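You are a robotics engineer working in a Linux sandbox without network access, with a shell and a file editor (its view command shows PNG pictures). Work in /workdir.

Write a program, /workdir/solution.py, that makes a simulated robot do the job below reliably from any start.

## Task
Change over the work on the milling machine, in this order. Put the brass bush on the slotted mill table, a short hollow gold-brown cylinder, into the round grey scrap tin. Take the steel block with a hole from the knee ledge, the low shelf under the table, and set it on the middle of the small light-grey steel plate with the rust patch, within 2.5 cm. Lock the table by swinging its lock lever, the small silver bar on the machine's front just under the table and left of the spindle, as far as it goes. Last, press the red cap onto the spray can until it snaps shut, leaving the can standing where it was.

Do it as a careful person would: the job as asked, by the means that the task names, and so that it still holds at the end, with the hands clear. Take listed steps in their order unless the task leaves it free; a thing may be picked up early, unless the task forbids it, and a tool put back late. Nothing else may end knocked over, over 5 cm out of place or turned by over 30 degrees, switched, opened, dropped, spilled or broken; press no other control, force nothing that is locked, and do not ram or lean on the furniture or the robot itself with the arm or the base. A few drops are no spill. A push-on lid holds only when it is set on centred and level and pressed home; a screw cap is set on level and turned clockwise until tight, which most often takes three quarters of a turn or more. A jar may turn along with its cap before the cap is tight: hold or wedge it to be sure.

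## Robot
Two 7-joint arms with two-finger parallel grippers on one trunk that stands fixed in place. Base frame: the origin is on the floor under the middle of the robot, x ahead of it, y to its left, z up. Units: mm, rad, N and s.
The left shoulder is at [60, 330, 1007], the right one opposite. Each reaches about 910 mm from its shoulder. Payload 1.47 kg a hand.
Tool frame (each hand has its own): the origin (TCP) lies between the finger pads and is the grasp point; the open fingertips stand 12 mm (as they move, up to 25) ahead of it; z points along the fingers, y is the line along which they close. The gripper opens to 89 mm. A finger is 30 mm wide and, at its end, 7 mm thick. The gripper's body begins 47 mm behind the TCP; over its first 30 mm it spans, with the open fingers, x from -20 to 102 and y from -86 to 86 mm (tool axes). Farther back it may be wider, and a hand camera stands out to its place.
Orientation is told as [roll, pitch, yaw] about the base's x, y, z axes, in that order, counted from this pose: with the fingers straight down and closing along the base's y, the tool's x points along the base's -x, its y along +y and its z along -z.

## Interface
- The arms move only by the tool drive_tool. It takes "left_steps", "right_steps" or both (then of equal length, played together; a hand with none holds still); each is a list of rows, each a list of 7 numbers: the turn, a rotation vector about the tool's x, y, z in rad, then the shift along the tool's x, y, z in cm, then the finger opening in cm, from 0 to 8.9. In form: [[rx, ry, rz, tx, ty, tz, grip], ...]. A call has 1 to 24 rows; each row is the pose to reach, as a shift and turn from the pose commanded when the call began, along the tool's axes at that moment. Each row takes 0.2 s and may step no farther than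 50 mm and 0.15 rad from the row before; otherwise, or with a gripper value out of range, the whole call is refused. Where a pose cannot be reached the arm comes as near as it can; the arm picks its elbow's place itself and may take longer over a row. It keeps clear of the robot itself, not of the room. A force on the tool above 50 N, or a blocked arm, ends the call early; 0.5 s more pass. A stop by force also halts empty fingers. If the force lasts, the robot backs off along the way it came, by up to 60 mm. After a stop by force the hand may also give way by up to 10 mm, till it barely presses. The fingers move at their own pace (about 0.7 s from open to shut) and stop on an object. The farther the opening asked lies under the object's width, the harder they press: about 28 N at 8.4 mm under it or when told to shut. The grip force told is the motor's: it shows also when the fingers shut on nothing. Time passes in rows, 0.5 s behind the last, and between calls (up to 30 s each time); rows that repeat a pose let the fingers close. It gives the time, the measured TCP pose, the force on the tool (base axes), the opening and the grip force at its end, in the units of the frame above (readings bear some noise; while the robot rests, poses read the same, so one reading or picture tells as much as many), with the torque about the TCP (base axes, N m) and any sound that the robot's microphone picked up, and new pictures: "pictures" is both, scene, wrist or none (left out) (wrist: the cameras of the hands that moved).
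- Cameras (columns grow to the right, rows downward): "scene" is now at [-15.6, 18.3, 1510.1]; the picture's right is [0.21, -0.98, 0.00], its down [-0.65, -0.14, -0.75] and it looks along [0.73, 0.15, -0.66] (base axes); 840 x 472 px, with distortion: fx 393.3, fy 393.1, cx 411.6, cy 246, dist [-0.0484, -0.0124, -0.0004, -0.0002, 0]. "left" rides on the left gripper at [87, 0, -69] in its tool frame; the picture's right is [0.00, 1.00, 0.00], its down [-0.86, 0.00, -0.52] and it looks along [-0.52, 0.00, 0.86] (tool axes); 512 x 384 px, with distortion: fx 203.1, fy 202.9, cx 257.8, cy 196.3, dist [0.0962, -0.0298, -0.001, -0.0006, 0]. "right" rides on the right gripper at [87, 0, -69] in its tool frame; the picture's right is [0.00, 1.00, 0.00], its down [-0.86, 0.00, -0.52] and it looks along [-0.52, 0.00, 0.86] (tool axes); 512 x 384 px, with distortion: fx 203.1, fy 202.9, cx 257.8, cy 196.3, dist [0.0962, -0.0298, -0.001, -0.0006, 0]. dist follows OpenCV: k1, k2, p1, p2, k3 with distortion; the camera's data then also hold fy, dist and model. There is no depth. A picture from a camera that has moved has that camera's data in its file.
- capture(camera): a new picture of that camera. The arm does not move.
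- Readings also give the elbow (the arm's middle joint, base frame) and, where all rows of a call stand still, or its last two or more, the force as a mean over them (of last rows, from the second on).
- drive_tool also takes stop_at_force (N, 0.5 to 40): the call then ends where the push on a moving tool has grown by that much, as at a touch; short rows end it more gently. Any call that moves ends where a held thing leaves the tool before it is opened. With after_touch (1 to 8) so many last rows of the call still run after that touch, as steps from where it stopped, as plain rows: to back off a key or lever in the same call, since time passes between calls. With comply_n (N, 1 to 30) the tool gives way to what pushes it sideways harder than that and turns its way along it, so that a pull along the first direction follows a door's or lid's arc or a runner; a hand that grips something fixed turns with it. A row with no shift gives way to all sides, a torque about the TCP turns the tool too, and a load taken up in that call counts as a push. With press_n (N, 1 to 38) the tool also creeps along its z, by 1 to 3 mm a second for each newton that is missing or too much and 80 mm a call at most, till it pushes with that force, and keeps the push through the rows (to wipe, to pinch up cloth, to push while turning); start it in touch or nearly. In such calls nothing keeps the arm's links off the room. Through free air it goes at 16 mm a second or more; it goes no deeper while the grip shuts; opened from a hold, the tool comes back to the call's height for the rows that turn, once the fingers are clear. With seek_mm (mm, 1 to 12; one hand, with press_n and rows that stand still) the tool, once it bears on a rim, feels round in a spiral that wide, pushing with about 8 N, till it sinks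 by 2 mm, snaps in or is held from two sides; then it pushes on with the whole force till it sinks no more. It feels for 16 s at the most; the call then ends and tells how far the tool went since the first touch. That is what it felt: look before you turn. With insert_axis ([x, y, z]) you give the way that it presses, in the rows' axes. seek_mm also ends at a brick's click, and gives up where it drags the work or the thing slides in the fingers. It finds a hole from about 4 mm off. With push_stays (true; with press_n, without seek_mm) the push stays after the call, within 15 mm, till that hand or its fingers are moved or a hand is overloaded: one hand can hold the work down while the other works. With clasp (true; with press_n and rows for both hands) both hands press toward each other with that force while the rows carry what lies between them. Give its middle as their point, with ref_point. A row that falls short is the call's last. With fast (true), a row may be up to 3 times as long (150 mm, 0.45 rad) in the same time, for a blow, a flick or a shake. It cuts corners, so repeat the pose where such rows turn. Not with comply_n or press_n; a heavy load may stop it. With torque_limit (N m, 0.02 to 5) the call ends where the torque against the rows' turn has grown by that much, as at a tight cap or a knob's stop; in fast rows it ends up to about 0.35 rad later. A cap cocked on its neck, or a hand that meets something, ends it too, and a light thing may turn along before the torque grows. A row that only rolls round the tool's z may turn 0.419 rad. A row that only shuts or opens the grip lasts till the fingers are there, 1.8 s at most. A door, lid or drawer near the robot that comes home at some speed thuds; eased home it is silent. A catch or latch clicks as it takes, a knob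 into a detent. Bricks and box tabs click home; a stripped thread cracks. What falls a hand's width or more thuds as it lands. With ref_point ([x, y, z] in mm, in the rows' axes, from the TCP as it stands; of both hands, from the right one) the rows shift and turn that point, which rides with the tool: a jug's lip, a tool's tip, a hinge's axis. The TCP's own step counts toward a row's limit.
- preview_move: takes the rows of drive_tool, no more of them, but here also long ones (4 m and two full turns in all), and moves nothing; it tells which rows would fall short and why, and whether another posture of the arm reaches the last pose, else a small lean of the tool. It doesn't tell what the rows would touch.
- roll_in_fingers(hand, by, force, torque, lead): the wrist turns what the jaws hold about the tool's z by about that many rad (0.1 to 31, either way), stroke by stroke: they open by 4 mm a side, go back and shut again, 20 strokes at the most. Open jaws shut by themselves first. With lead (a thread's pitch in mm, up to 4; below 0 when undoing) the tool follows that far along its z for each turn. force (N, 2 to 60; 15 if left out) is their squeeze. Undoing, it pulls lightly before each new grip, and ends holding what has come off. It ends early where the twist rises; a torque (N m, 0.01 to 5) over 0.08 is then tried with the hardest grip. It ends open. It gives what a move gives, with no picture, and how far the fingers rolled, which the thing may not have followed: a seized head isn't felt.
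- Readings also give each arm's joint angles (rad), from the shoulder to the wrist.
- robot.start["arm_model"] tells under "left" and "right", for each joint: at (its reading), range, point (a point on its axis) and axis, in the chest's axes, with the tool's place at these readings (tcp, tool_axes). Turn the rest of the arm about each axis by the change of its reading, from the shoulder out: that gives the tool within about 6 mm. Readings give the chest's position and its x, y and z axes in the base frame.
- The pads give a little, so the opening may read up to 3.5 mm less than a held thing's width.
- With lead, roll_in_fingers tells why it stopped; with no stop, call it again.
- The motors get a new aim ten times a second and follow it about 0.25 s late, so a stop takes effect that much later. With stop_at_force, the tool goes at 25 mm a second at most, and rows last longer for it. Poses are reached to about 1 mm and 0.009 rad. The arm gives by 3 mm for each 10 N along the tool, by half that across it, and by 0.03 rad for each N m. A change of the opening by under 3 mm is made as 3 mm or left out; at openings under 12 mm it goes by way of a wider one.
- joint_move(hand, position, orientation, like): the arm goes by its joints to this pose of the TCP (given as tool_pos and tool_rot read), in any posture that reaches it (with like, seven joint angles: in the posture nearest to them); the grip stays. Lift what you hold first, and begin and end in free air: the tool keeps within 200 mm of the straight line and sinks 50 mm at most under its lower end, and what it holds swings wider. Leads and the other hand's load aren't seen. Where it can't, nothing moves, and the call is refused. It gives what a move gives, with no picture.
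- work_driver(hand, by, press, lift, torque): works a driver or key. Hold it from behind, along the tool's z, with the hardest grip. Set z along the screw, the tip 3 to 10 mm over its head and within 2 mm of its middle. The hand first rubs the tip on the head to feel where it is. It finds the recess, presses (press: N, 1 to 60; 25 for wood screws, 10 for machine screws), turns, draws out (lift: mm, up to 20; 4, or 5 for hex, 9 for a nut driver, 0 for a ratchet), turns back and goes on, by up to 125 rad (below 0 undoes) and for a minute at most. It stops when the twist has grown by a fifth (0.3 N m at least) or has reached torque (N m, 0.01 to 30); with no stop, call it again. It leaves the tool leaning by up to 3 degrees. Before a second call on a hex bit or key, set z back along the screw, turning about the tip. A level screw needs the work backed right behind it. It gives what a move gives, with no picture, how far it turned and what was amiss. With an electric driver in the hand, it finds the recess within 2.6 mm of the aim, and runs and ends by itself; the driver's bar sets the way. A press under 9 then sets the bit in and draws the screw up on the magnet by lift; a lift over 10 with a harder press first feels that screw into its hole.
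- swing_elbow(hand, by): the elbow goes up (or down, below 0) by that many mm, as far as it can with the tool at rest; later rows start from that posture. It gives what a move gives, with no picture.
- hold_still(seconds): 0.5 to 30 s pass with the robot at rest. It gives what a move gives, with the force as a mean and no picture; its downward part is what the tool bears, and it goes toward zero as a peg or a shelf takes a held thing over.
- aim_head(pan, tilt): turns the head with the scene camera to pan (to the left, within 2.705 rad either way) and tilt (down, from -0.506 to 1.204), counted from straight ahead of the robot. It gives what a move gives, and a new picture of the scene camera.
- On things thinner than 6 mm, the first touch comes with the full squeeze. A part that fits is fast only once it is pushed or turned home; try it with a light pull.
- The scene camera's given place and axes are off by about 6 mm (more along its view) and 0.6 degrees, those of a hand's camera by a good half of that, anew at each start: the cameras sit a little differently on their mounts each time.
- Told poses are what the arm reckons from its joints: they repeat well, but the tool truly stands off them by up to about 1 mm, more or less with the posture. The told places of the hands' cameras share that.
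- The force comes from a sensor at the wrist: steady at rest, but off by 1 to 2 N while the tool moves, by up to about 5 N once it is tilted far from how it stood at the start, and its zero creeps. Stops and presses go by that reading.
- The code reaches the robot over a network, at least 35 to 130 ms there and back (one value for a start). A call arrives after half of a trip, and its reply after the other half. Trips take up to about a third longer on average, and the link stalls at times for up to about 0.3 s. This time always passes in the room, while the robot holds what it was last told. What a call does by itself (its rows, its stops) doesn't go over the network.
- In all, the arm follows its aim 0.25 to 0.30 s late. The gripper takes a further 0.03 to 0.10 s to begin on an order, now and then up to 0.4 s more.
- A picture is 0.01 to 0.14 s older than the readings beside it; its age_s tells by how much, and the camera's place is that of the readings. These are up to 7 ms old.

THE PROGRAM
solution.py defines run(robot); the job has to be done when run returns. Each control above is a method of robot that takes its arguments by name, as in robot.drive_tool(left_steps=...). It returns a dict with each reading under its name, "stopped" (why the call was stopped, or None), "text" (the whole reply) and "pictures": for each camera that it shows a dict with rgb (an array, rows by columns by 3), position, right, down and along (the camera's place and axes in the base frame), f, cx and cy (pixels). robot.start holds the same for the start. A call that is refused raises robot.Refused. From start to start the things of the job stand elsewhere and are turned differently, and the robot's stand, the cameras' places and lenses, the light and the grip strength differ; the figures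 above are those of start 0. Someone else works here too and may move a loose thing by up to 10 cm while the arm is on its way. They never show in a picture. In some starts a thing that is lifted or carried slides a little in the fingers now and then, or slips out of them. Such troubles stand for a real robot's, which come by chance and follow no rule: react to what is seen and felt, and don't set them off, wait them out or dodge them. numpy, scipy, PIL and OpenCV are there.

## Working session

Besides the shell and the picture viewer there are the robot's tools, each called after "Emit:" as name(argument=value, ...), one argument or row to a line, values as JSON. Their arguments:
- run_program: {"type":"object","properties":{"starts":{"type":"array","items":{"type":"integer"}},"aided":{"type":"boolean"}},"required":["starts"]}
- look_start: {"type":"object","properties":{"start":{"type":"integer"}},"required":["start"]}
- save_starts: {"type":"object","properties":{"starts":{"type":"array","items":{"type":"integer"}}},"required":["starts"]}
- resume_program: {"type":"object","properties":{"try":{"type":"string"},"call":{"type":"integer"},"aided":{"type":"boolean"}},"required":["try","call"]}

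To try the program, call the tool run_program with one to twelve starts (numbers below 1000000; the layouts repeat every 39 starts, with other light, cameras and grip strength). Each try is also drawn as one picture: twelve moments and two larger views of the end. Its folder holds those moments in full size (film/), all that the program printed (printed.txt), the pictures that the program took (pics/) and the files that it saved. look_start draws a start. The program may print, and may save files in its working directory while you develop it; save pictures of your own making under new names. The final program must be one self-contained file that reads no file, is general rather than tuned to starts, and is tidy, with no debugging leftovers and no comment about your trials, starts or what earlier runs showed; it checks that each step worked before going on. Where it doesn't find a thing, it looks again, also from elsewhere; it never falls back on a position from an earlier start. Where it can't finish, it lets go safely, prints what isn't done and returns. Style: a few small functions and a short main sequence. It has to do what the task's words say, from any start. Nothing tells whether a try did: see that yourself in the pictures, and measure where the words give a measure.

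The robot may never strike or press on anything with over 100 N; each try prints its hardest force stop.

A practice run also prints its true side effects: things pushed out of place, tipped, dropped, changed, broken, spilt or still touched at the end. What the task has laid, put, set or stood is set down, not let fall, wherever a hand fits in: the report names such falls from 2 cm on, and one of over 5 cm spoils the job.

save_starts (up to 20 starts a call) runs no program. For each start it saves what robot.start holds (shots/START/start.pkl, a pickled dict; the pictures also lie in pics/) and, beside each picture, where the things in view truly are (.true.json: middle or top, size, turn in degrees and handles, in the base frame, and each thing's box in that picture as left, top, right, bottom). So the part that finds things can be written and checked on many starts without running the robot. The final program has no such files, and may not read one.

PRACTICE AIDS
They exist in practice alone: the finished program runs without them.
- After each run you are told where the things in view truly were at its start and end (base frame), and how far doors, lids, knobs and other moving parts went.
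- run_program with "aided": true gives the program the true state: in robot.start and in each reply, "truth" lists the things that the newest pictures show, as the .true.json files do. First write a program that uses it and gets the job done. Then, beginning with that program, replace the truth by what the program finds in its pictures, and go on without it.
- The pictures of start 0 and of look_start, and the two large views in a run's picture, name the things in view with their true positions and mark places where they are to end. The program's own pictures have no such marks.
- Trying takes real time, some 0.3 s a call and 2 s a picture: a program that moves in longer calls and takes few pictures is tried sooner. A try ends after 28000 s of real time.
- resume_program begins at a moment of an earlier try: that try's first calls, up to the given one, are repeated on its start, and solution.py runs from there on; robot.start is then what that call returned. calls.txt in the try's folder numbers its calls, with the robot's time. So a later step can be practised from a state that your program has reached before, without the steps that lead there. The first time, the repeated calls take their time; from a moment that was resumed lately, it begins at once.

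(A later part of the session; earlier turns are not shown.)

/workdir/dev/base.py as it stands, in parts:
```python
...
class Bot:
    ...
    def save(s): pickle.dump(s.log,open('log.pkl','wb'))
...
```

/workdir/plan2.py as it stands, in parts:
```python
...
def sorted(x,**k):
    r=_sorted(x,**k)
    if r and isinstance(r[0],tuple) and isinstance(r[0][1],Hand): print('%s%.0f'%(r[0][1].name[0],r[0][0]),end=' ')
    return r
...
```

View /workdir/v/a.png

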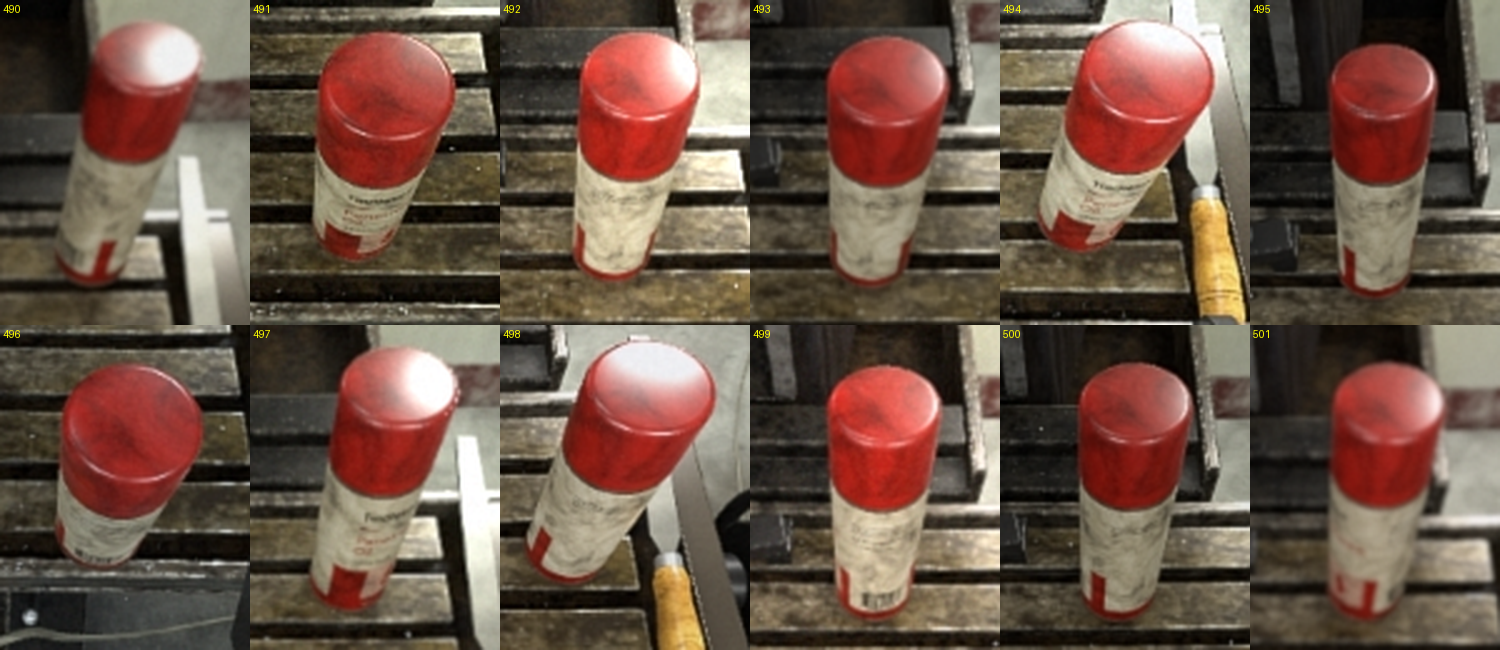

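Emit:
run_program(
  starts=[502,503,504,505,506,507,508,509,510,511,512,513],
)

```text
start 502: the program ran to its end; ended at 263 s after 155 calls; force stops 0; side effects: none; picture: runs/081_start502/film.png
truly, at the start (base frame, mm): blind bush middle [715.0, 172.0, 978.0], turned -90.0 degrees; scrap tin middle [798.0, 388.0, 970.0], turned -128.0 degrees; half-chamfered steel block middle [542.0, 165.0, 746.0], turned -76.0 degrees; steel plate middle [715.0, 172.0, 948.0], turned -90.0 degrees; table lock lever middle [620.0, 165.0, 815.0], turned to 0.0 degrees (shut 0.0, open 70.0); penetrating oil can middle [669.0, -277.0, 1021.0], turned -75.0 degrees; mains switch middle [608.0, -25.0, 1422.0], turned to 90.0 degrees (shut 0.0, open 90.0); quill lock lever middle [743.0, -98.0, 1332.0], turned to 0.0 degrees (shut 0.0, open 80.0)
truly, at the end (base frame, mm): blind bush middle [797.0, 390.0, 974.0], turned -73.0 degrees; scrap tin middle [797.0, 389.0, 970.0], turned -128.0 degrees; half-chamfered steel block middle [715.0, 172.0, 974.0], turned -104.0 degrees; steel plate middle [715.0, 172.0, 948.0], turned -90.0 degrees; table lock lever middle [620.0, 172.0, 806.0], turned to 70.0 degrees (shut 0.0, open 70.0); penetrating oil can middle [669.0, -278.0, 1021.0], turned -75.0 degrees; raw steel block middle [335.0, -840.0, 922.0], turned -98.0 degrees; green tray middle [100.0, -920.0, 914.0], turned -89.0 degrees; raw steel block middle [423.0, -840.0, 922.0], turned -89.0 degrees; plug gauge middle [-76.0, -849.0, 908.0], turned -75.0 degrees; red tray middle [380.0, -920.0, 914.0], turned -91.0 degrees; raw steel block middle [423.0, -920.0, 922.0], turned -86.0 degrees
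truly, parts that move: table lock lever turns from 0 (shut) to 70 (open) degrees: 0 at the start, 0 to 70 on the way, 70 at the end; mains switch turns from 0 (shut) to 90 (open) degrees: 90 at the start, 90 to 90 on the way, 90 at the end; quill lock lever turns from 0 (shut) to 80 (open) degrees: 0 at the start, 0 to 0 on the way, 0 at the end; spindle turns from 0 (shut) to 360 (open) degrees: 0 at the start, 0 to 0 on the way, 0 at the end; quill slides from 0 (shut) to 60 (open) mm: -0 at the start, -0 to -0 on the way, -0 at the end; saddle lock lever turns from 0 (shut) to 70 (open) degrees: 0 at the start, 0 to 0 on the way, 0 at the end; mill table slides from -60 (shut) to 60 (open) mm: 0 at the start, 0 to 0 on the way, 0 at the end; right table handwheel turns from 0 (shut) to 360 (open) degrees: 0 at the start, 0 to 0 on the way, 0 at the end
All done.

start 503: the program ran to its end; ended at 301 s after 181 calls; force stops 0; side effects: none; picture: runs/081_start503/film.png
truly, at the start (base frame, mm): blind bush middle [715.0, 252.0, 978.0], turned -90.0 degrees; scrap tin middle [761.0, 399.0, 970.0], turned 96.0 degrees; half-chamfered steel block middle [582.0, 168.0, 747.0], turned -96.0 degrees; steel plate middle [715.0, 252.0, 948.0], turned -90.0 degrees; table lock lever middle [620.0, 165.0, 815.0], turned to 0.0 degrees (shut 0.0, open 70.0); penetrating oil can middle [811.0, -266.0, 1021.0], turned -53.0 degrees; mains switch middle [608.0, -25.0, 1422.0], turned to 90.0 degrees (shut 0.0, open 90.0); speed dial middle [608.0, -25.0, 1475.0], turned to 0.0 degrees (shut -50.0, open 50.0); quill lock lever middle [743.0, -98.0, 1332.0], turned to 0.0 degrees (shut 0.0, open 80.0)
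truly, at the end (base frame, mm): blind bush middle [760.0, 402.0, 974.0], turned -71.0 degrees; scrap tin middle [761.0, 400.0, 970.0], turned 96.0 degrees; half-chamfered steel block middle [716.0, 251.0, 974.0], turned -48.0 degrees; steel plate middle [715.0, 252.0, 948.0], turned -90.0 degrees; table lock lever middle [620.0, 172.0, 806.0], turned to 70.0 degrees (shut 0.0, open 70.0); penetrating oil can middle [813.0, -266.0, 1021.0], turned -53.0 degrees; raw steel block middle [335.0, -840.0, 922.0], turned -98.0 degrees; green tray middle [100.0, -920.0, 914.0], turned -89.0 degrees; raw steel block middle [335.0, -920.0, 922.0], turned -95.0 degrees; raw steel block middle [423.0, -840.0, 922.0], turned -89.0 degrees; plug gauge middle [-76.0, -849.0, 908.0], turned -75.0 degrees; red tray middle [380.0, -920.0, 914.0], turned -91.0 degrees; raw steel block middle [423.0, -920.0, 922.0], turned -86.0 degrees; raw steel block middle [335.0, -1000.0, 922.0], turned -92.0 degrees
truly, parts that move: table lock lever turns from 0 (shut) to 70 (open) degrees: 0 at the start, 0 to 70 on the way, 70 at the end; mains switch turns from 0 (shut) to 90 (open) degrees: 90 at the start, 90 to 90 on the way, 90 at the end; speed dial turns from -50 (shut) to 50 (open) degrees: 0 at the start, 0 to 0 on the way, 0 at the end; quill lock lever turns from 0 (shut) to 80 (open) degrees: 0 at the start, 0 to 0 on the way, 0 at the end; quill slides from 0 (shut) to 60 (open) mm: -0 at the start, -0 to -0 on the way, -0 at the end; spindle turns from 0 (shut) to 360 (open) degrees: 0 at the start, 0 to 0 on the way, 0 at the end; saddle lock lever turns from 0 (shut) to 70 (open) degrees: 0 at the start, 0 to 0 on the way, 0 at the end; mill table slides from -60 (shut) to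 60 (open) mm: 0 at the start, 0 to 0 on the way, 0 at the end
scrap_bush: the left hand did not get through (stopped in row 3 (left hand): the held thing left the tool; the commanded pose is now the measured one)
All done.

start 504: the program ran to its end; ended at 275 s after 164 calls; force stops 0; side effects: none; picture: runs/081_start504/film.png
truly, at the start (base frame, mm): blind bush middle [665.0, 246.0, 978.0], turned -90.0 degrees; scrap tin middle [706.0, 389.0, 970.0], turned 40.0 degrees; half-chamfered steel block middle [468.0, 171.0, 746.0], turned 2.0 degrees; steel plate middle [665.0, 246.0, 948.0], turned -90.0 degrees; table lock lever middle [570.0, 165.0, 815.0], turned to 0.0 degrees (shut 0.0, open 70.0); penetrating oil can middle [757.0, -243.0, 1021.0], turned 172.0 degrees; mains switch middle [558.0, -25.0, 1422.0], turned to 90.0 degrees (shut 0.0, open 90.0); quill lock lever middle [693.0, -98.0, 1332.0], turned to 0.0 degrees (shut 0.0, open 80.0); quill middle [725.0, 30.0, 1292.0], slid to -0.0 (shut 0.0, open 60.0); lid middle [605.0, -130.0, 963.0], turned -90.0 degrees; spindle middle [725.0, 30.0, 1168.0], turned to 0.0 degrees (shut 0.0, open 360.0)
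truly, at the end (base frame, mm): blind bush middle [705.0, 393.0, 974.0], turned -76.0 degrees; scrap tin middle [705.0, 391.0, 970.0], turned 40.0 degrees; half-chamfered steel block middle [665.0, 246.0, 974.0], turned 44.0 degrees; steel plate middle [665.0, 246.0, 948.0], turned -90.0 degrees; table lock lever middle [570.0, 172.0, 806.0], turned to 70.0 degrees (shut 0.0, open 70.0); penetrating oil can middle [758.0, -243.0, 1021.0], turned 172.0 degrees; green tray middle [50.0, -920.0, 914.0], turned -89.0 degrees
truly, parts that move: table lock lever turns from 0 (shut) to 70 (open) degrees: 0 at the start, 0 to 70 on the way, 70 at the end; mains switch turns from 0 (shut) to 90 (open) degrees: 90 at the start, 90 to 90 on the way, 90 at the end; quill lock lever turns from 0 (shut) to 80 (open) degrees: 0 at the start, 0 to 0 on the way, 0 at the end; quill slides from 0 (shut) to 60 (open) mm: -0 at the start, -0 to -0 on the way, -0 at the end; spindle turns from 0 (shut) to 360 (open) degrees: 0 at the start, 0 to 0 on the way, 0 at the end; saddle lock lever turns from 0 (shut) to 70 (open) degrees: 0 at the start, 0 to 0 on the way, 0 at the end; mill table slides from -60 (shut) to 60 (open) mm: 0 at the start, 0 to 0 on the way, 0 at the end; right table handwheel turns from 0 (shut) to 360 (open) degrees: 0 at the start, 0 to 0 on the way, 0 at the end
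All done.

start 505: the program ran to its end; ended at 287 s after 172 calls; force stops 0; side effects: none; picture: runs/081_start505/film.png
truly, at the start (base frame, mm): blind bush middle [615.0, 238.0, 978.0], turned -90.0 degrees; scrap tin middle [692.0, 376.0, 970.0], turned -82.0 degrees; half-chamfered steel block middle [442.0, 165.0, 746.0], turned -76.0 degrees; steel plate middle [615.0, 238.0, 948.0], turned -90.0 degrees; table lock lever middle [520.0, 165.0, 815.0], turned to 0.0 degrees (shut 0.0, open 70.0); penetrating oil can middle [698.0, -287.0, 1021.0], turned -97.0 degrees; quill lock lever middle [643.0, -98.0, 1332.0], turned to 0.0 degrees (shut 0.0, open 80.0); quill middle [675.0, 30.0, 1292.0], slid to -0.0 (shut 0.0, open 60.0); spindle middle [675.0, 30.0, 1168.0], turned to 0.0 degrees (shut 0.0, open 360.0); lid middle [555.0, -130.0, 963.0], turned -90.0 degrees
truly, at the end (base frame, mm): blind bush middle [690.0, 379.0, 974.0], turned -98.0 degrees; scrap tin middle [691.0, 377.0, 970.0], turned -83.0 degrees; half-chamfered steel block middle [615.0, 237.0, 974.0], turned -100.0 degrees; steel plate middle [615.0, 238.0, 948.0], turned -90.0 degrees; table lock lever middle [520.0, 172.0, 806.0], turned to 70.0 degrees (shut 0.0, open 70.0); penetrating oil can middle [698.0, -287.0, 1021.0], turned -97.0 degrees; red tray middle [280.0, -920.0, 914.0], turned -91.0 degrees; green tray middle [0.0, -920.0, 914.0], turned -89.0 degrees
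truly, parts that move: table lock lever turns from 0 (shut) to 70 (open) degrees: 0 at the start, 0 to 70 on the way, 70 at the end; quill lock lever turns from 0 (shut) to 80 (open) degrees: 0 at the start, 0 to 0 on the way, 0 at the end; quill slides from 0 (shut) to 60 (open) mm: -0 at the start, -0 to -0 on the way, -0 at the end; spindle turns from 0 (shut) to 360 (open) degrees: 0 at the start, 0 to 0 on the way, 0 at the end; left table handwheel turns from 0 (shut) to 360 (open) degrees: 0 at the start, 0 to 0 on the way, 0 at the end; saddle lock lever turns from 0 (shut) to 70 (open) degrees: 0 at the start, 0 to 0 on the way, 0 at the end; mill table slides from -60 (shut) to 60 (open) mm: 0 at the start, 0 to 0 on the way, 0 at the end; right table handwheel turns from 0 (shut) to 360 (open) degrees: 0 at the start, 0 to 0 on the way, 0 at the end
scrap_bush: the fingers shut to 0 mm, not on the bush
All done.

start 506: the program ran to its end; ended at 249 s after 157 calls; force stops 0; side effects: none; picture: runs/081_start506/film.png
truly, at the start (base frame, mm): blind bush middle [615.0, 251.0, 978.0], turned -90.0 degrees; scrap tin middle [663.0, 373.0, 970.0], turned -15.0 degrees; half-chamfered steel block middle [442.0, 165.0, 746.0], turned -76.0 degrees; steel plate middle [615.0, 251.0, 948.0], turned -90.0 degrees; table lock lever middle [520.0, 165.0, 815.0], turned to 0.0 degrees (shut 0.0, open 70.0); penetrating oil can middle [664.0, -153.0, 1021.0], turned -154.0 degrees; mains switch middle [508.0, -25.0, 1422.0], turned to 90.0 degrees (shut 0.0, open 90.0); quill middle [675.0, 30.0, 1292.0], slid to -0.0 (shut 0.0, open 60.0); spindle middle [675.0, 30.0, 1168.0], turned to 0.0 degrees (shut 0.0, open 360.0); lid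 middle [555.0, -130.0, 963.0], turned -90.0 degrees; mill table middle [649.0, 54.0, 911.0], slid to 0.0 (shut -60.0, open 60.0)
truly, at the end (base frame, mm): blind bush middle [665.0, 375.0, 974.0], turned -77.0 degrees; scrap tin middle [663.0, 374.0, 970.0], turned -15.0 degrees; half-chamfered steel block middle [617.0, 250.0, 974.0], turned -98.0 degrees; steel plate middle [615.0, 251.0, 948.0], turned -90.0 degrees; table lock lever middle [520.0, 172.0, 806.0], turned to 70.0 degrees (shut 0.0, open 70.0); penetrating oil can middle [664.0, -153.0, 1021.0], turned -153.0 degrees; red tray middle [280.0, -920.0, 914.0], turned -91.0 degrees; green tray middle [0.0, -920.0, 914.0], turned -89.0 degrees
truly, parts that move: table lock lever turns from 0 (shut) to 70 (open) degrees: 0 at the start, 0 to 70 on the way, 70 at the end; mains switch turns from 0 (shut) to 90 (open) degrees: 90 at the start, 90 to 90 on the way, 90 at the end; quill slides from 0 (shut) to 60 (open) mm: -0 at the start, -0 to -0 on the way, -0 at the end; spindle turns from 0 (shut) to 360 (open) degrees: 0 at the start, 0 to 0 on the way, 0 at the end; mill table slides from -60 (shut) to 60 (open) mm: 0 at the start, 0 to 0 on the way, 0 at the end; left table handwheel turns from 0 (shut) to 360 (open) degrees: 0 at the start, 0 to 0 on the way, 0 at the end; saddle lock lever turns from 0 (shut) to 70 (open) degrees: 0 at the start, 0 to 0 on the way, 0 at the end; right table handwheel turns from 0 (shut) to 360 (open) degrees: 0 at the start, 0 to 0 on the way, 0 at the end
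All done.

start 507: the program ran to its end; ended at 267 s after 160 calls; force stops 0; side effects: none; picture: runs/081_start507/film.png
truly, at the start (base frame, mm): blind bush middle [665.0, 235.0, 978.0], turned -90.0 degrees; scrap tin middle [684.0, 383.0, 970.0], turned -37.0 degrees; half-chamfered steel block middle [509.0, 170.0, 746.0], turned -115.0 degrees; steel plate middle [665.0, 235.0, 948.0], turned -90.0 degrees; table lock lever middle [570.0, 165.0, 815.0], turned to 0.0 degrees (shut 0.0, open 70.0); penetrating oil can middle [745.0, -270.0, 1021.0], turned -165.0 degrees; lid middle [605.0, -130.0, 963.0], turned -90.0 degrees; quill lock lever middle [693.0, -98.0, 1332.0], turned to 0.0 degrees (shut 0.0, open 80.0); spindle middle [725.0, 30.0, 1168.0], turned to 0.0 degrees (shut 0.0, open 360.0); quill middle [725.0, 30.0, 1292.0], slid to -0.0 (shut 0.0, open 60.0)
truly, at the end (base frame, mm): blind bush middle [683.0, 386.0, 974.0], turned -73.0 degrees; scrap tin middle [684.0, 384.0, 970.0], turned -37.0 degrees; half-chamfered steel block middle [665.0, 235.0, 974.0], turned -99.0 degrees; steel plate middle [665.0, 235.0, 948.0], turned -90.0 degrees; table lock lever middle [570.0, 172.0, 806.0], turned to 70.0 degrees (shut 0.0, open 70.0); penetrating oil can middle [745.0, -270.0, 1021.0], turned -165.0 degrees; green tray middle [50.0, -920.0, 914.0], turned -89.0 degrees
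truly, parts that move: table lock lever turns from 0 (shut) to 70 (open) degrees: 0 at the start, 0 to 70 on the way, 70 at the end; quill lock lever turns from 0 (shut) to 80 (open) degrees: 0 at the start, 0 to 0 on the way, 0 at the end; spindle turns from 0 (shut) to 360 (open) degrees: 0 at the start, 0 to 0 on the way, 0 at the end; quill slides from 0 (shut) to 60 (open) mm: -0 at the start, -0 to -0 on the way, -0 at the end; saddle lock lever turns from 0 (shut) to 70 (open) degrees: 0 at the start, 0 to 0 on the way, 0 at the end; mill table slides from -60 (shut) to 60 (open) mm: 0 at the start, 0 to 0 on the way, 0 at the end; right table handwheel turns from 0 (shut) to 360 (open) degrees: 0 at the start, 0 to 0 on the way, 0 at the end; left table handwheel turns from 0 (shut) to 360 (open) degrees: 0 at the start, 0 to 0 on the way, 0 at the end
All done.

start 508: the program ran to its end; ended at 310 s after 183 calls; force stops 0; side effects: none; picture: runs/081_start508/film.png
truly, at the start (base frame, mm): blind bush middle [665.0, 233.0, 978.0], turned -90.0 degrees; scrap tin middle [589.0, 386.0, 970.0], turned -102.0 degrees; half-chamfered steel block middle [519.0, 174.0, 746.0], turned -45.0 degrees; steel plate middle [665.0, 233.0, 948.0], turned -90.0 degrees; table lock lever middle [570.0, 165.0, 815.0], turned to 0.0 degrees (shut 0.0, open 70.0); penetrating oil can middle [746.0, -201.0, 1021.0], turned 77.0 degrees; quill lock lever middle [693.0, -98.0, 1332.0], turned to 0.0 degrees (shut 0.0, open 80.0); lid middle [605.0, -130.0, 963.0], turned -90.0 degrees; spindle middle [725.0, 30.0, 1168.0], turned to 0.0 degrees (shut 0.0, open 360.0); quill middle [725.0, 30.0, 1292.0], slid to -0.0 (shut 0.0, open 60.0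)
truly, at the end (base frame, mm): blind bush middle [591.0, 387.0, 974.0], turned -28.0 degrees; scrap tin middle [589.0, 386.0, 970.0], turned -102.0 degrees; half-chamfered steel block middle [664.0, 233.0, 974.0], turned -47.0 degrees; steel plate middle [665.0, 233.0, 948.0], turned -90.0 degrees; table lock lever middle [570.0, 172.0, 806.0], turned to 70.0 degrees (shut 0.0, open 70.0); penetrating oil can middle [744.0, -201.0, 1021.0], turned 77.0 degrees; raw steel block middle [373.0, -840.0, 922.0], turned -89.0 degrees; green tray middle [50.0, -920.0, 914.0], turned -89.0 degrees; red tray middle [330.0, -920.0, 914.0], turned -91.0 degrees
truly, parts that move: table lock lever turns from 0 (shut) to 70 (open) degrees: 0 at the start, 0 to 70 on the way, 70 at the end; quill lock lever turns from 0 (shut) to 80 (open) degrees: 0 at the start, 0 to 0 on the way, 0 at the end; spindle turns from 0 (shut) to 360 (open) degrees: 0 at the start, 0 to 0 on the way, 0 at the end; quill slides from 0 (shut) to 60 (open) mm: -0 at the start, -0 to -0 on the way, -0 at the end; saddle lock lever turns from 0 (shut) to 70 (open) degrees: 0 at the start, 0 to 0 on the way, 0 at the end; mill table slides from -60 (shut) to 60 (open) mm: 0 at the start, 0 to 0 on the way, 0 at the end; right table handwheel turns from 0 (shut) to 360 (open) degrees: 0 at the start, 0 to 0 on the way, 0 at the end; left table handwheel turns from 0 (shut) to 360 (open) degrees: 0 at the start, 0 to 0 on the way, 0 at the end
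scrap_bush: the fingers shut to 0 mm, not on the bush
All done.

start 509: the program ran to its end; ended at 253 s after 157 calls; force stops 0; side effects: none; picture: runs/081_start509/film.png
truly, at the start (base frame, mm): blind bush middle [665.0, 253.0, 978.0], turned -90.0 degrees; scrap tin middle [714.0, 394.0, 970.0], turned -170.0 degrees; half-chamfered steel block middle [492.0, 165.0, 746.0], turned -76.0 degrees; steel plate middle [665.0, 253.0, 948.0], turned -90.0 degrees; table lock lever middle [570.0, 165.0, 815.0], turned to 0.0 degrees (shut 0.0, open 70.0); penetrating oil can middle [642.0, -286.0, 1021.0], turned -100.0 degrees; mains switch middle [558.0, -25.0, 1422.0], turned to 90.0 degrees (shut 0.0, open 90.0); lid middle [605.0, -130.0, 963.0], turned -90.0 degrees; quill lock lever middle [693.0, -98.0, 1332.0], turned to 0.0 degrees (shut 0.0, open 80.0); spindle middle [725.0, 30.0, 1168.0], turned to 0.0 degrees (shut 0.0, open 360.0); quill middle [725.0, 30.0, 1292.0], slid to -0.0 (shut 0.0, open 60.0)
truly, at the end (base frame, mm): blind bush middle [714.0, 398.0, 974.0], turned -76.0 degrees; scrap tin middle [713.0, 395.0, 970.0], turned -170.0 degrees; half-chamfered steel block middle [664.0, 253.0, 974.0], turned -97.0 degrees; steel plate middle [665.0, 253.0, 948.0], turned -90.0 degrees; table lock lever middle [570.0, 172.0, 806.0], turned to 70.0 degrees (shut 0.0, open 70.0); penetrating oil can middle [641.0, -286.0, 1021.0], turned -100.0 degrees; raw steel block middle [373.0, -840.0, 922.0], turned -89.0 degrees; green tray middle [50.0, -920.0, 914.0], turned -89.0 degrees; red tray middle [330.0, -920.0, 914.0], turned -91.0 degrees; raw steel block middle [373.0, -920.0, 922.0], turned -86.0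 degrees; raw steel block middle [373.0, -1000.0, 922.0], turned -83.0 degrees
truly, parts that move: table lock lever turns from 0 (shut) to 70 (open) degrees: 0 at the start, 0 to 70 on the way, 70 at the end; mains switch turns from 0 (shut) to 90 (open) degrees: 90 at the start, 90 to 90 on the way, 90 at the end; quill lock lever turns from 0 (shut) to 80 (open) degrees: 0 at the start, 0 to 0 on the way, 0 at the end; spindle turns from 0 (shut) to 360 (open) degrees: 0 at the start, 0 to 0 on the way, 0 at the end; quill slides from 0 (shut) to 60 (open) mm: -0 at the start, -0 to -0 on the way, -0 at the end; saddle lock lever turns from 0 (shut) to 70 (open) degrees: 0 at the start, 0 to 0 on the way, 0 at the end; mill table slides from -60 (shut) to 60 (open) mm: 0 at the start, 0 to 0 on the way, 0 at the end; right table handwheel turns from 0 (shut) to 360 (open) degrees: 0 at the start, 0 to 0 on the way, 0 at the end
All done.

start 510: the program ran to its end; ended at 288 s after 169 calls; force stops 0; side effects: none; picture: runs/081_start510/film.png
truly, at the start (base frame, mm): blind bush middle [615.0, 296.0, 978.0], turned -90.0 degrees; scrap tin middle [595.0, 444.0, 970.0], turned -90.0 degrees; half-chamfered steel block middle [476.0, 221.0, 746.0], turned 58.0 degrees; steel plate middle [615.0, 296.0, 948.0], turned -90.0 degrees; table lock lever middle [520.0, 215.0, 815.0], turned to 0.0 degrees (shut 0.0, open 70.0); penetrating oil can middle [661.0, -236.0, 1021.0], turned -113.0 degrees; mains switch middle [508.0, 25.0, 1422.0], turned to 90.0 degrees (shut 0.0, open 90.0); quill lock lever middle [643.0, -48.0, 1332.0], turned to 0.0 degrees (shut 0.0, open 80.0); quill middle [675.0, 80.0, 1292.0], slid to -0.0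 (shut 0.0, open 60.0); spindle middle [675.0, 80.0, 1168.0], turned to 0.0 degrees (shut 0.0, open 360.0); lid middle [555.0, -80.0, 963.0], turned -90.0 degrees
truly, at the end (base frame, mm): blind bush middle [597.0, 447.0, 974.0], turned -74.0 degrees; scrap tin middle [595.0, 445.0, 970.0], turned -90.0 degrees; half-chamfered steel block middle [615.0, 295.0, 974.0], turned 48.0 degrees; steel plate middle [615.0, 296.0, 948.0], turned -90.0 degrees; table lock lever middle [520.0, 222.0, 806.0], turned to 70.0 degrees (shut 0.0, open 70.0); penetrating oil can middle [659.0, -236.0, 1021.0], turned -113.0 degrees; raw steel block middle [235.0, -790.0, 922.0], turned -98.0 degrees; red tray middle [280.0, -870.0, 914.0], turned -91.0 degrees; green tray middle [0.0, -870.0, 914.0], turned -89.0 degrees
truly, parts that move: table lock lever turns from 0 (shut) to 70 (open) degrees: 0 at the start, 0 to 70 on the way, 70 at the end; mains switch turns from 0 (shut) to 90 (open) degrees: 90 at the start, 90 to 90 on the way, 90 at the end; quill lock lever turns from 0 (shut) to 80 (open) degrees: 0 at the start, 0 to 0 on the way, 0 at the end; quill slides from 0 (shut) to 60 (open) mm: -0 at the start, -0 to -0 on the way, -0 at the end; spindle turns from 0 (shut) to 360 (open) degrees: 0 at the start, 0 to 0 on the way, 0 at the end; saddle lock lever turns from 0 (shut) to 70 (open) degrees: 0 at the start, 0 to 0 on the way, 0 at the end; mill table slides from -60 (shut) to 60 (open) mm: 0 at the start, 0 to 0 on the way, 0 at the end; right table handwheel turns from 0 (shut) to 360 (open) degrees: 0 at the start, 0 to 0 on the way, 0 at the end
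All done.

start 511: the program ran to its end; ended at 258 s after 155 calls; force stops 0; side effects: none; picture: runs/081_start511/film.png
truly, at the start (base frame, mm): blind bush middle [715.0, 247.0, 978.0], turned -90.0 degrees; scrap tin middle [795.0, 377.0, 970.0], turned 18.0 degrees; half-chamfered steel block middle [542.0, 165.0, 746.0], turned -76.0 degrees; steel plate middle [715.0, 247.0, 948.0], turned -90.0 degrees; table lock lever middle [620.0, 165.0, 815.0], turned to 0.0 degrees (shut 0.0, open 70.0); penetrating oil can middle [666.0, -289.0, 1021.0], turned -159.0 degrees; lid middle [655.0, -130.0, 963.0], turned -90.0 degrees; quill lock lever middle [743.0, -98.0, 1332.0], turned to 0.0 degrees (shut 0.0, open 80.0); spindle middle [775.0, 30.0, 1168.0], turned to 0.0 degrees (shut 0.0, open 360.0); quill middle [775.0, 30.0, 1292.0], slid to -0.0 (shut 0.0, open 60.0)
truly, at the end (base frame, mm): blind bush middle [794.0, 381.0, 974.0], turned -79.0 degrees; scrap tin middle [794.0, 379.0, 970.0], turned 17.0 degrees; half-chamfered steel block middle [716.0, 248.0, 974.0], turned -97.0 degrees; steel plate middle [715.0, 247.0, 948.0], turned -90.0 degrees; table lock lever middle [620.0, 172.0, 806.0], turned to 70.0 degrees (shut 0.0, open 70.0); penetrating oil can middle [667.0, -290.0, 1021.0], turned -160.0 degrees; green tray middle [100.0, -920.0, 914.0], turned -89.0 degrees; raw steel block middle [423.0, -840.0, 922.0], turned -89.0 degrees; plug gauge middle [-76.0, -849.0, 908.0], turned -75.0 degrees; red tray middle [380.0, -920.0, 914.0], turned -91.0 degrees; raw steel block middle [423.0, -920.0, 922.0], turned -86.0 degrees
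truly, parts that move: table lock lever turns from 0 (shut) to 70 (open) degrees: 0 at the start, 0 to 70 on the way, 70 at the end; quill lock lever turns from 0 (shut) to 80 (open) degrees: 0 at the start, 0 to 0 on the way, 0 at the end; spindle turns from 0 (shut) to 360 (open) degrees: 0 at the start, 0 to 0 on the way, 0 at the end; quill slides from 0 (shut) to 60 (open) mm: -0 at the start, -0 to -0 on the way, -0 at the end; saddle lock lever turns from 0 (shut) to 70 (open) degrees: 0 at the start, 0 to 0 on the way, 0 at the end; mill table slides from -60 (shut) to 60 (open) mm: 0 at the start, 0 to 0 on the way, 0 at the end; right table handwheel turns from 0 (shut) to 360 (open) degrees: 0 at the start, 0 to 0 on the way, 0 at the end; left table handwheel turns from 0 (shut) to 360 (open) degrees: 0 at the start, 0 to 0 on the way, 0 at the end
All done.

start 512: the program ran to its end; ended at 277 s after 160 calls; force stops 0; side effects: none; picture: runs/081_start512/film.png
truly, at the start (base frame, mm): blind bush middle [715.0, 176.0, 978.0], turned -90.0 degrees; scrap tin middle [759.0, 377.0, 970.0], turned 163.0 degrees; half-chamfered steel block middle [586.0, 174.0, 747.0], turned -38.0 degrees; steel plate middle [715.0, 176.0, 948.0], turned -90.0 degrees; table lock lever middle [620.0, 165.0, 815.0], turned to 0.0 degrees (shut 0.0, open 70.0); penetrating oil can middle [665.0, -257.0, 1021.0], turned -63.0 degrees; mains switch middle [608.0, -25.0, 1422.0], turned to 90.0 degrees (shut 0.0, open 90.0); speed dial middle [608.0, -25.0, 1475.0], turned to 0.0 degrees (shut -50.0, open 50.0); quill lock lever middle [743.0, -98.0, 1332.0], turned to 0.0 degrees (shut 0.0, open 80.0); lid middle [655.0, -130.0, 963.0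], turned -90.0 degrees
truly, at the end (base frame, mm): blind bush middle [759.0, 378.0, 974.0], turned -73.0 degrees; scrap tin middle [759.0, 377.0, 970.0], turned 163.0 degrees; half-chamfered steel block middle [717.0, 174.0, 974.0], turned -42.0 degrees; steel plate middle [715.0, 176.0, 948.0], turned -90.0 degrees; table lock lever middle [620.0, 172.0, 806.0], turned to 70.0 degrees (shut 0.0, open 70.0); penetrating oil can middle [664.0, -258.0, 1021.0], turned -63.0 degrees; green tray middle [100.0, -920.0, 914.0], turned -89.0 degrees; plug gauge middle [-76.0, -849.0, 908.0], turned -75.0 degrees
truly, parts that move: table lock lever turns from 0 (shut) to 70 (open) degrees: 0 at the start, 0 to 70 on the way, 70 at the end; mains switch turns from 0 (shut) to 90 (open) degrees: 90 at the start, 90 to 90 on the way, 90 at the end; speed dial turns from -50 (shut) to 50 (open) degrees: 0 at the start, 0 to 0 on the way, 0 at the end; quill lock lever turns from 0 (shut) to 80 (open) degrees: 0 at the start, 0 to 0 on the way, 0 at the end; spindle turns from 0 (shut) to 360 (open) degrees: 0 at the start, 0 to 0 on the way, 0 at the end; quill slides from 0 (shut) to 60 (open) mm: -0 at the start, -0 to -0 on the way, -0 at the end; saddle lock lever turns from 0 (shut) to 70 (open) degrees: 0 at the start, 0 to 0 on the way, 0 at the end; mill table slides from -60 (shut) to 60 (open) mm: 0 at the start, 0 to 0 on the way, 0 at the end
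All done.

start 513: the program ran to its end; ended at 308 s after 178 calls; force stops 0; side effects: half-chamfered steel block was let fall 3 cm into its place; picture: runs/081_start513/film.png
truly, at the start (base frame, mm): blind bush middle [715.0, 246.0, 978.0], turned -90.0 degrees; scrap tin middle [735.0, 395.0, 970.0], turned -180.0 degrees; half-chamfered steel block middle [584.0, 166.0, 747.0], turned -88.0 degrees; steel plate middle [715.0, 246.0, 948.0], turned -90.0 degrees; table lock lever middle [620.0, 165.0, 815.0], turned to 0.0 degrees (shut 0.0, open 70.0); penetrating oil can middle [759.0, -216.0, 1021.0], turned 97.0 degrees; quill lock lever middle [743.0, -98.0, 1332.0], turned to 0.0 degrees (shut 0.0, open 80.0); lid middle [655.0, -130.0, 963.0], turned -90.0 degrees
truly, at the end (base frame, mm): blind bush middle [736.0, 396.0, 974.0], turned -72.0 degrees; scrap tin middle [735.0, 395.0, 970.0], turned -180.0 degrees; half-chamfered steel block middle [714.0, 244.0, 974.0], turned -74.0 degrees; steel plate middle [715.0, 246.0, 948.0], turned -90.0 degrees; table lock lever middle [620.0, 172.0, 806.0], turned to 70.0 degrees (shut 0.0, open 70.0); penetrating oil can middle [760.0, -216.0, 1021.0], turned 97.0 degrees; green tray middle [100.0, -920.0, 914.0], turned -89.0 degrees; raw steel block middle [423.0, -840.0, 922.0], turned -89.0 degrees; plug gauge middle [-76.0, -849.0, 908.0], turned -75.0 degrees; red tray middle [380.0, -920.0, 914.0], turned -91.0 degrees; raw steel block middle [423.0, -920.0, 922.0], turned -86.0 degrees
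truly, parts that move: table lock lever turns from 0 (shut) to 70 (open) degrees: 0 at the start, 0 to 70 on the way, 70 at the end; quill lock lever turns from 0 (shut) to 80 (open) degrees: 0 at the start, 0 to 0 on the way, 0 at the end; spindle turns from 0 (shut) to 360 (open) degrees: 0 at the start, 0 to 0 on the way, 0 at the end; quill slides from 0 (shut) to 60 (open) mm: -0 at the start, -0 to -0 on the way, -0 at the end; saddle lock lever turns from 0 (shut) to 70 (open) degrees: 0 at the start, 0 to 0 on the way, 0 at the end; mill table slides from -60 (shut) to 60 (open) mm: 0 at the start, 0 to 0 on the way, 0 at the end; right table handwheel turns from 0 (shut) to 360 (open) degrees: 0 at the start, 0 to 0 on the way, 0 at the end; left table handwheel turns from 0 (shut) to 360 (open) degrees: 0 at the start, 0 to 0 on the way, 0 at the end
set_block: the right hand did not get through (stopped in row 8 (right hand): the held thing left the tool; the commanded pose is now the measured one)
All done.
```

```bash
cd /workdir && python - <<'E'
from PIL import Image,ImageDraw
import glob,os
im=Image.new('RGB',(384*4,288*2))
for r,s in enumerate((505,508)):
    f=sorted(glob.glob(f'runs/081_start{s}/pics/*_left.png'))[2:6]
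    for i,k in enumerate(f):
        p=Image.open(k).resize((384,288)); ImageDraw.Draw(p).text((4,4),f'{s} {os.path.basename(k)}',fill='yellow'); im.paste(p,(384*i,288*r))
im.save('v/a.png')
E
sed -n 18,34p runs/081_start505/calls.txt | tr '\n' ';'; echo; sed -n 18,34p runs/081_start508/calls.txt | tr '\n' ';'
```

```text
18 45.6 s joint_move;19 46.5 s drive_tool;20 48.0 s drive_tool;21 50.5 s drive_tool;22 51.5 s drive_tool;23 51.5 s capture;24 53.0 s drive_tool;25 55.9 s drive_tool;26 58.7 s drive_tool;27 60.7 s drive_tool;28 62.1 s drive_tool;29 63.6 s joint_move;30 65.2 s joint_move;31 66.8 s joint_move;32 68.0 s joint_move;33 68.8 s drive_tool;34 70.4 s drive_tool;
18 45.0 s joint_move;19 45.8 s drive_tool;20 47.4 s drive_tool;21 50.0 s drive_tool;22 51.0 s drive_tool;23 51.0 s capture;24 52.7 s drive_tool;25 55.6 s drive_tool;26 57.6 s drive_tool;27 59.6 s drive_tool;28 61.0 s drive_tool;29 62.5 s joint_move;30 64.8 s joint_move;31 66.3 s joint_move;32 68.2 s joint_move;33 69.8 s drive_tool;34 71.4 s drive_tool;
```

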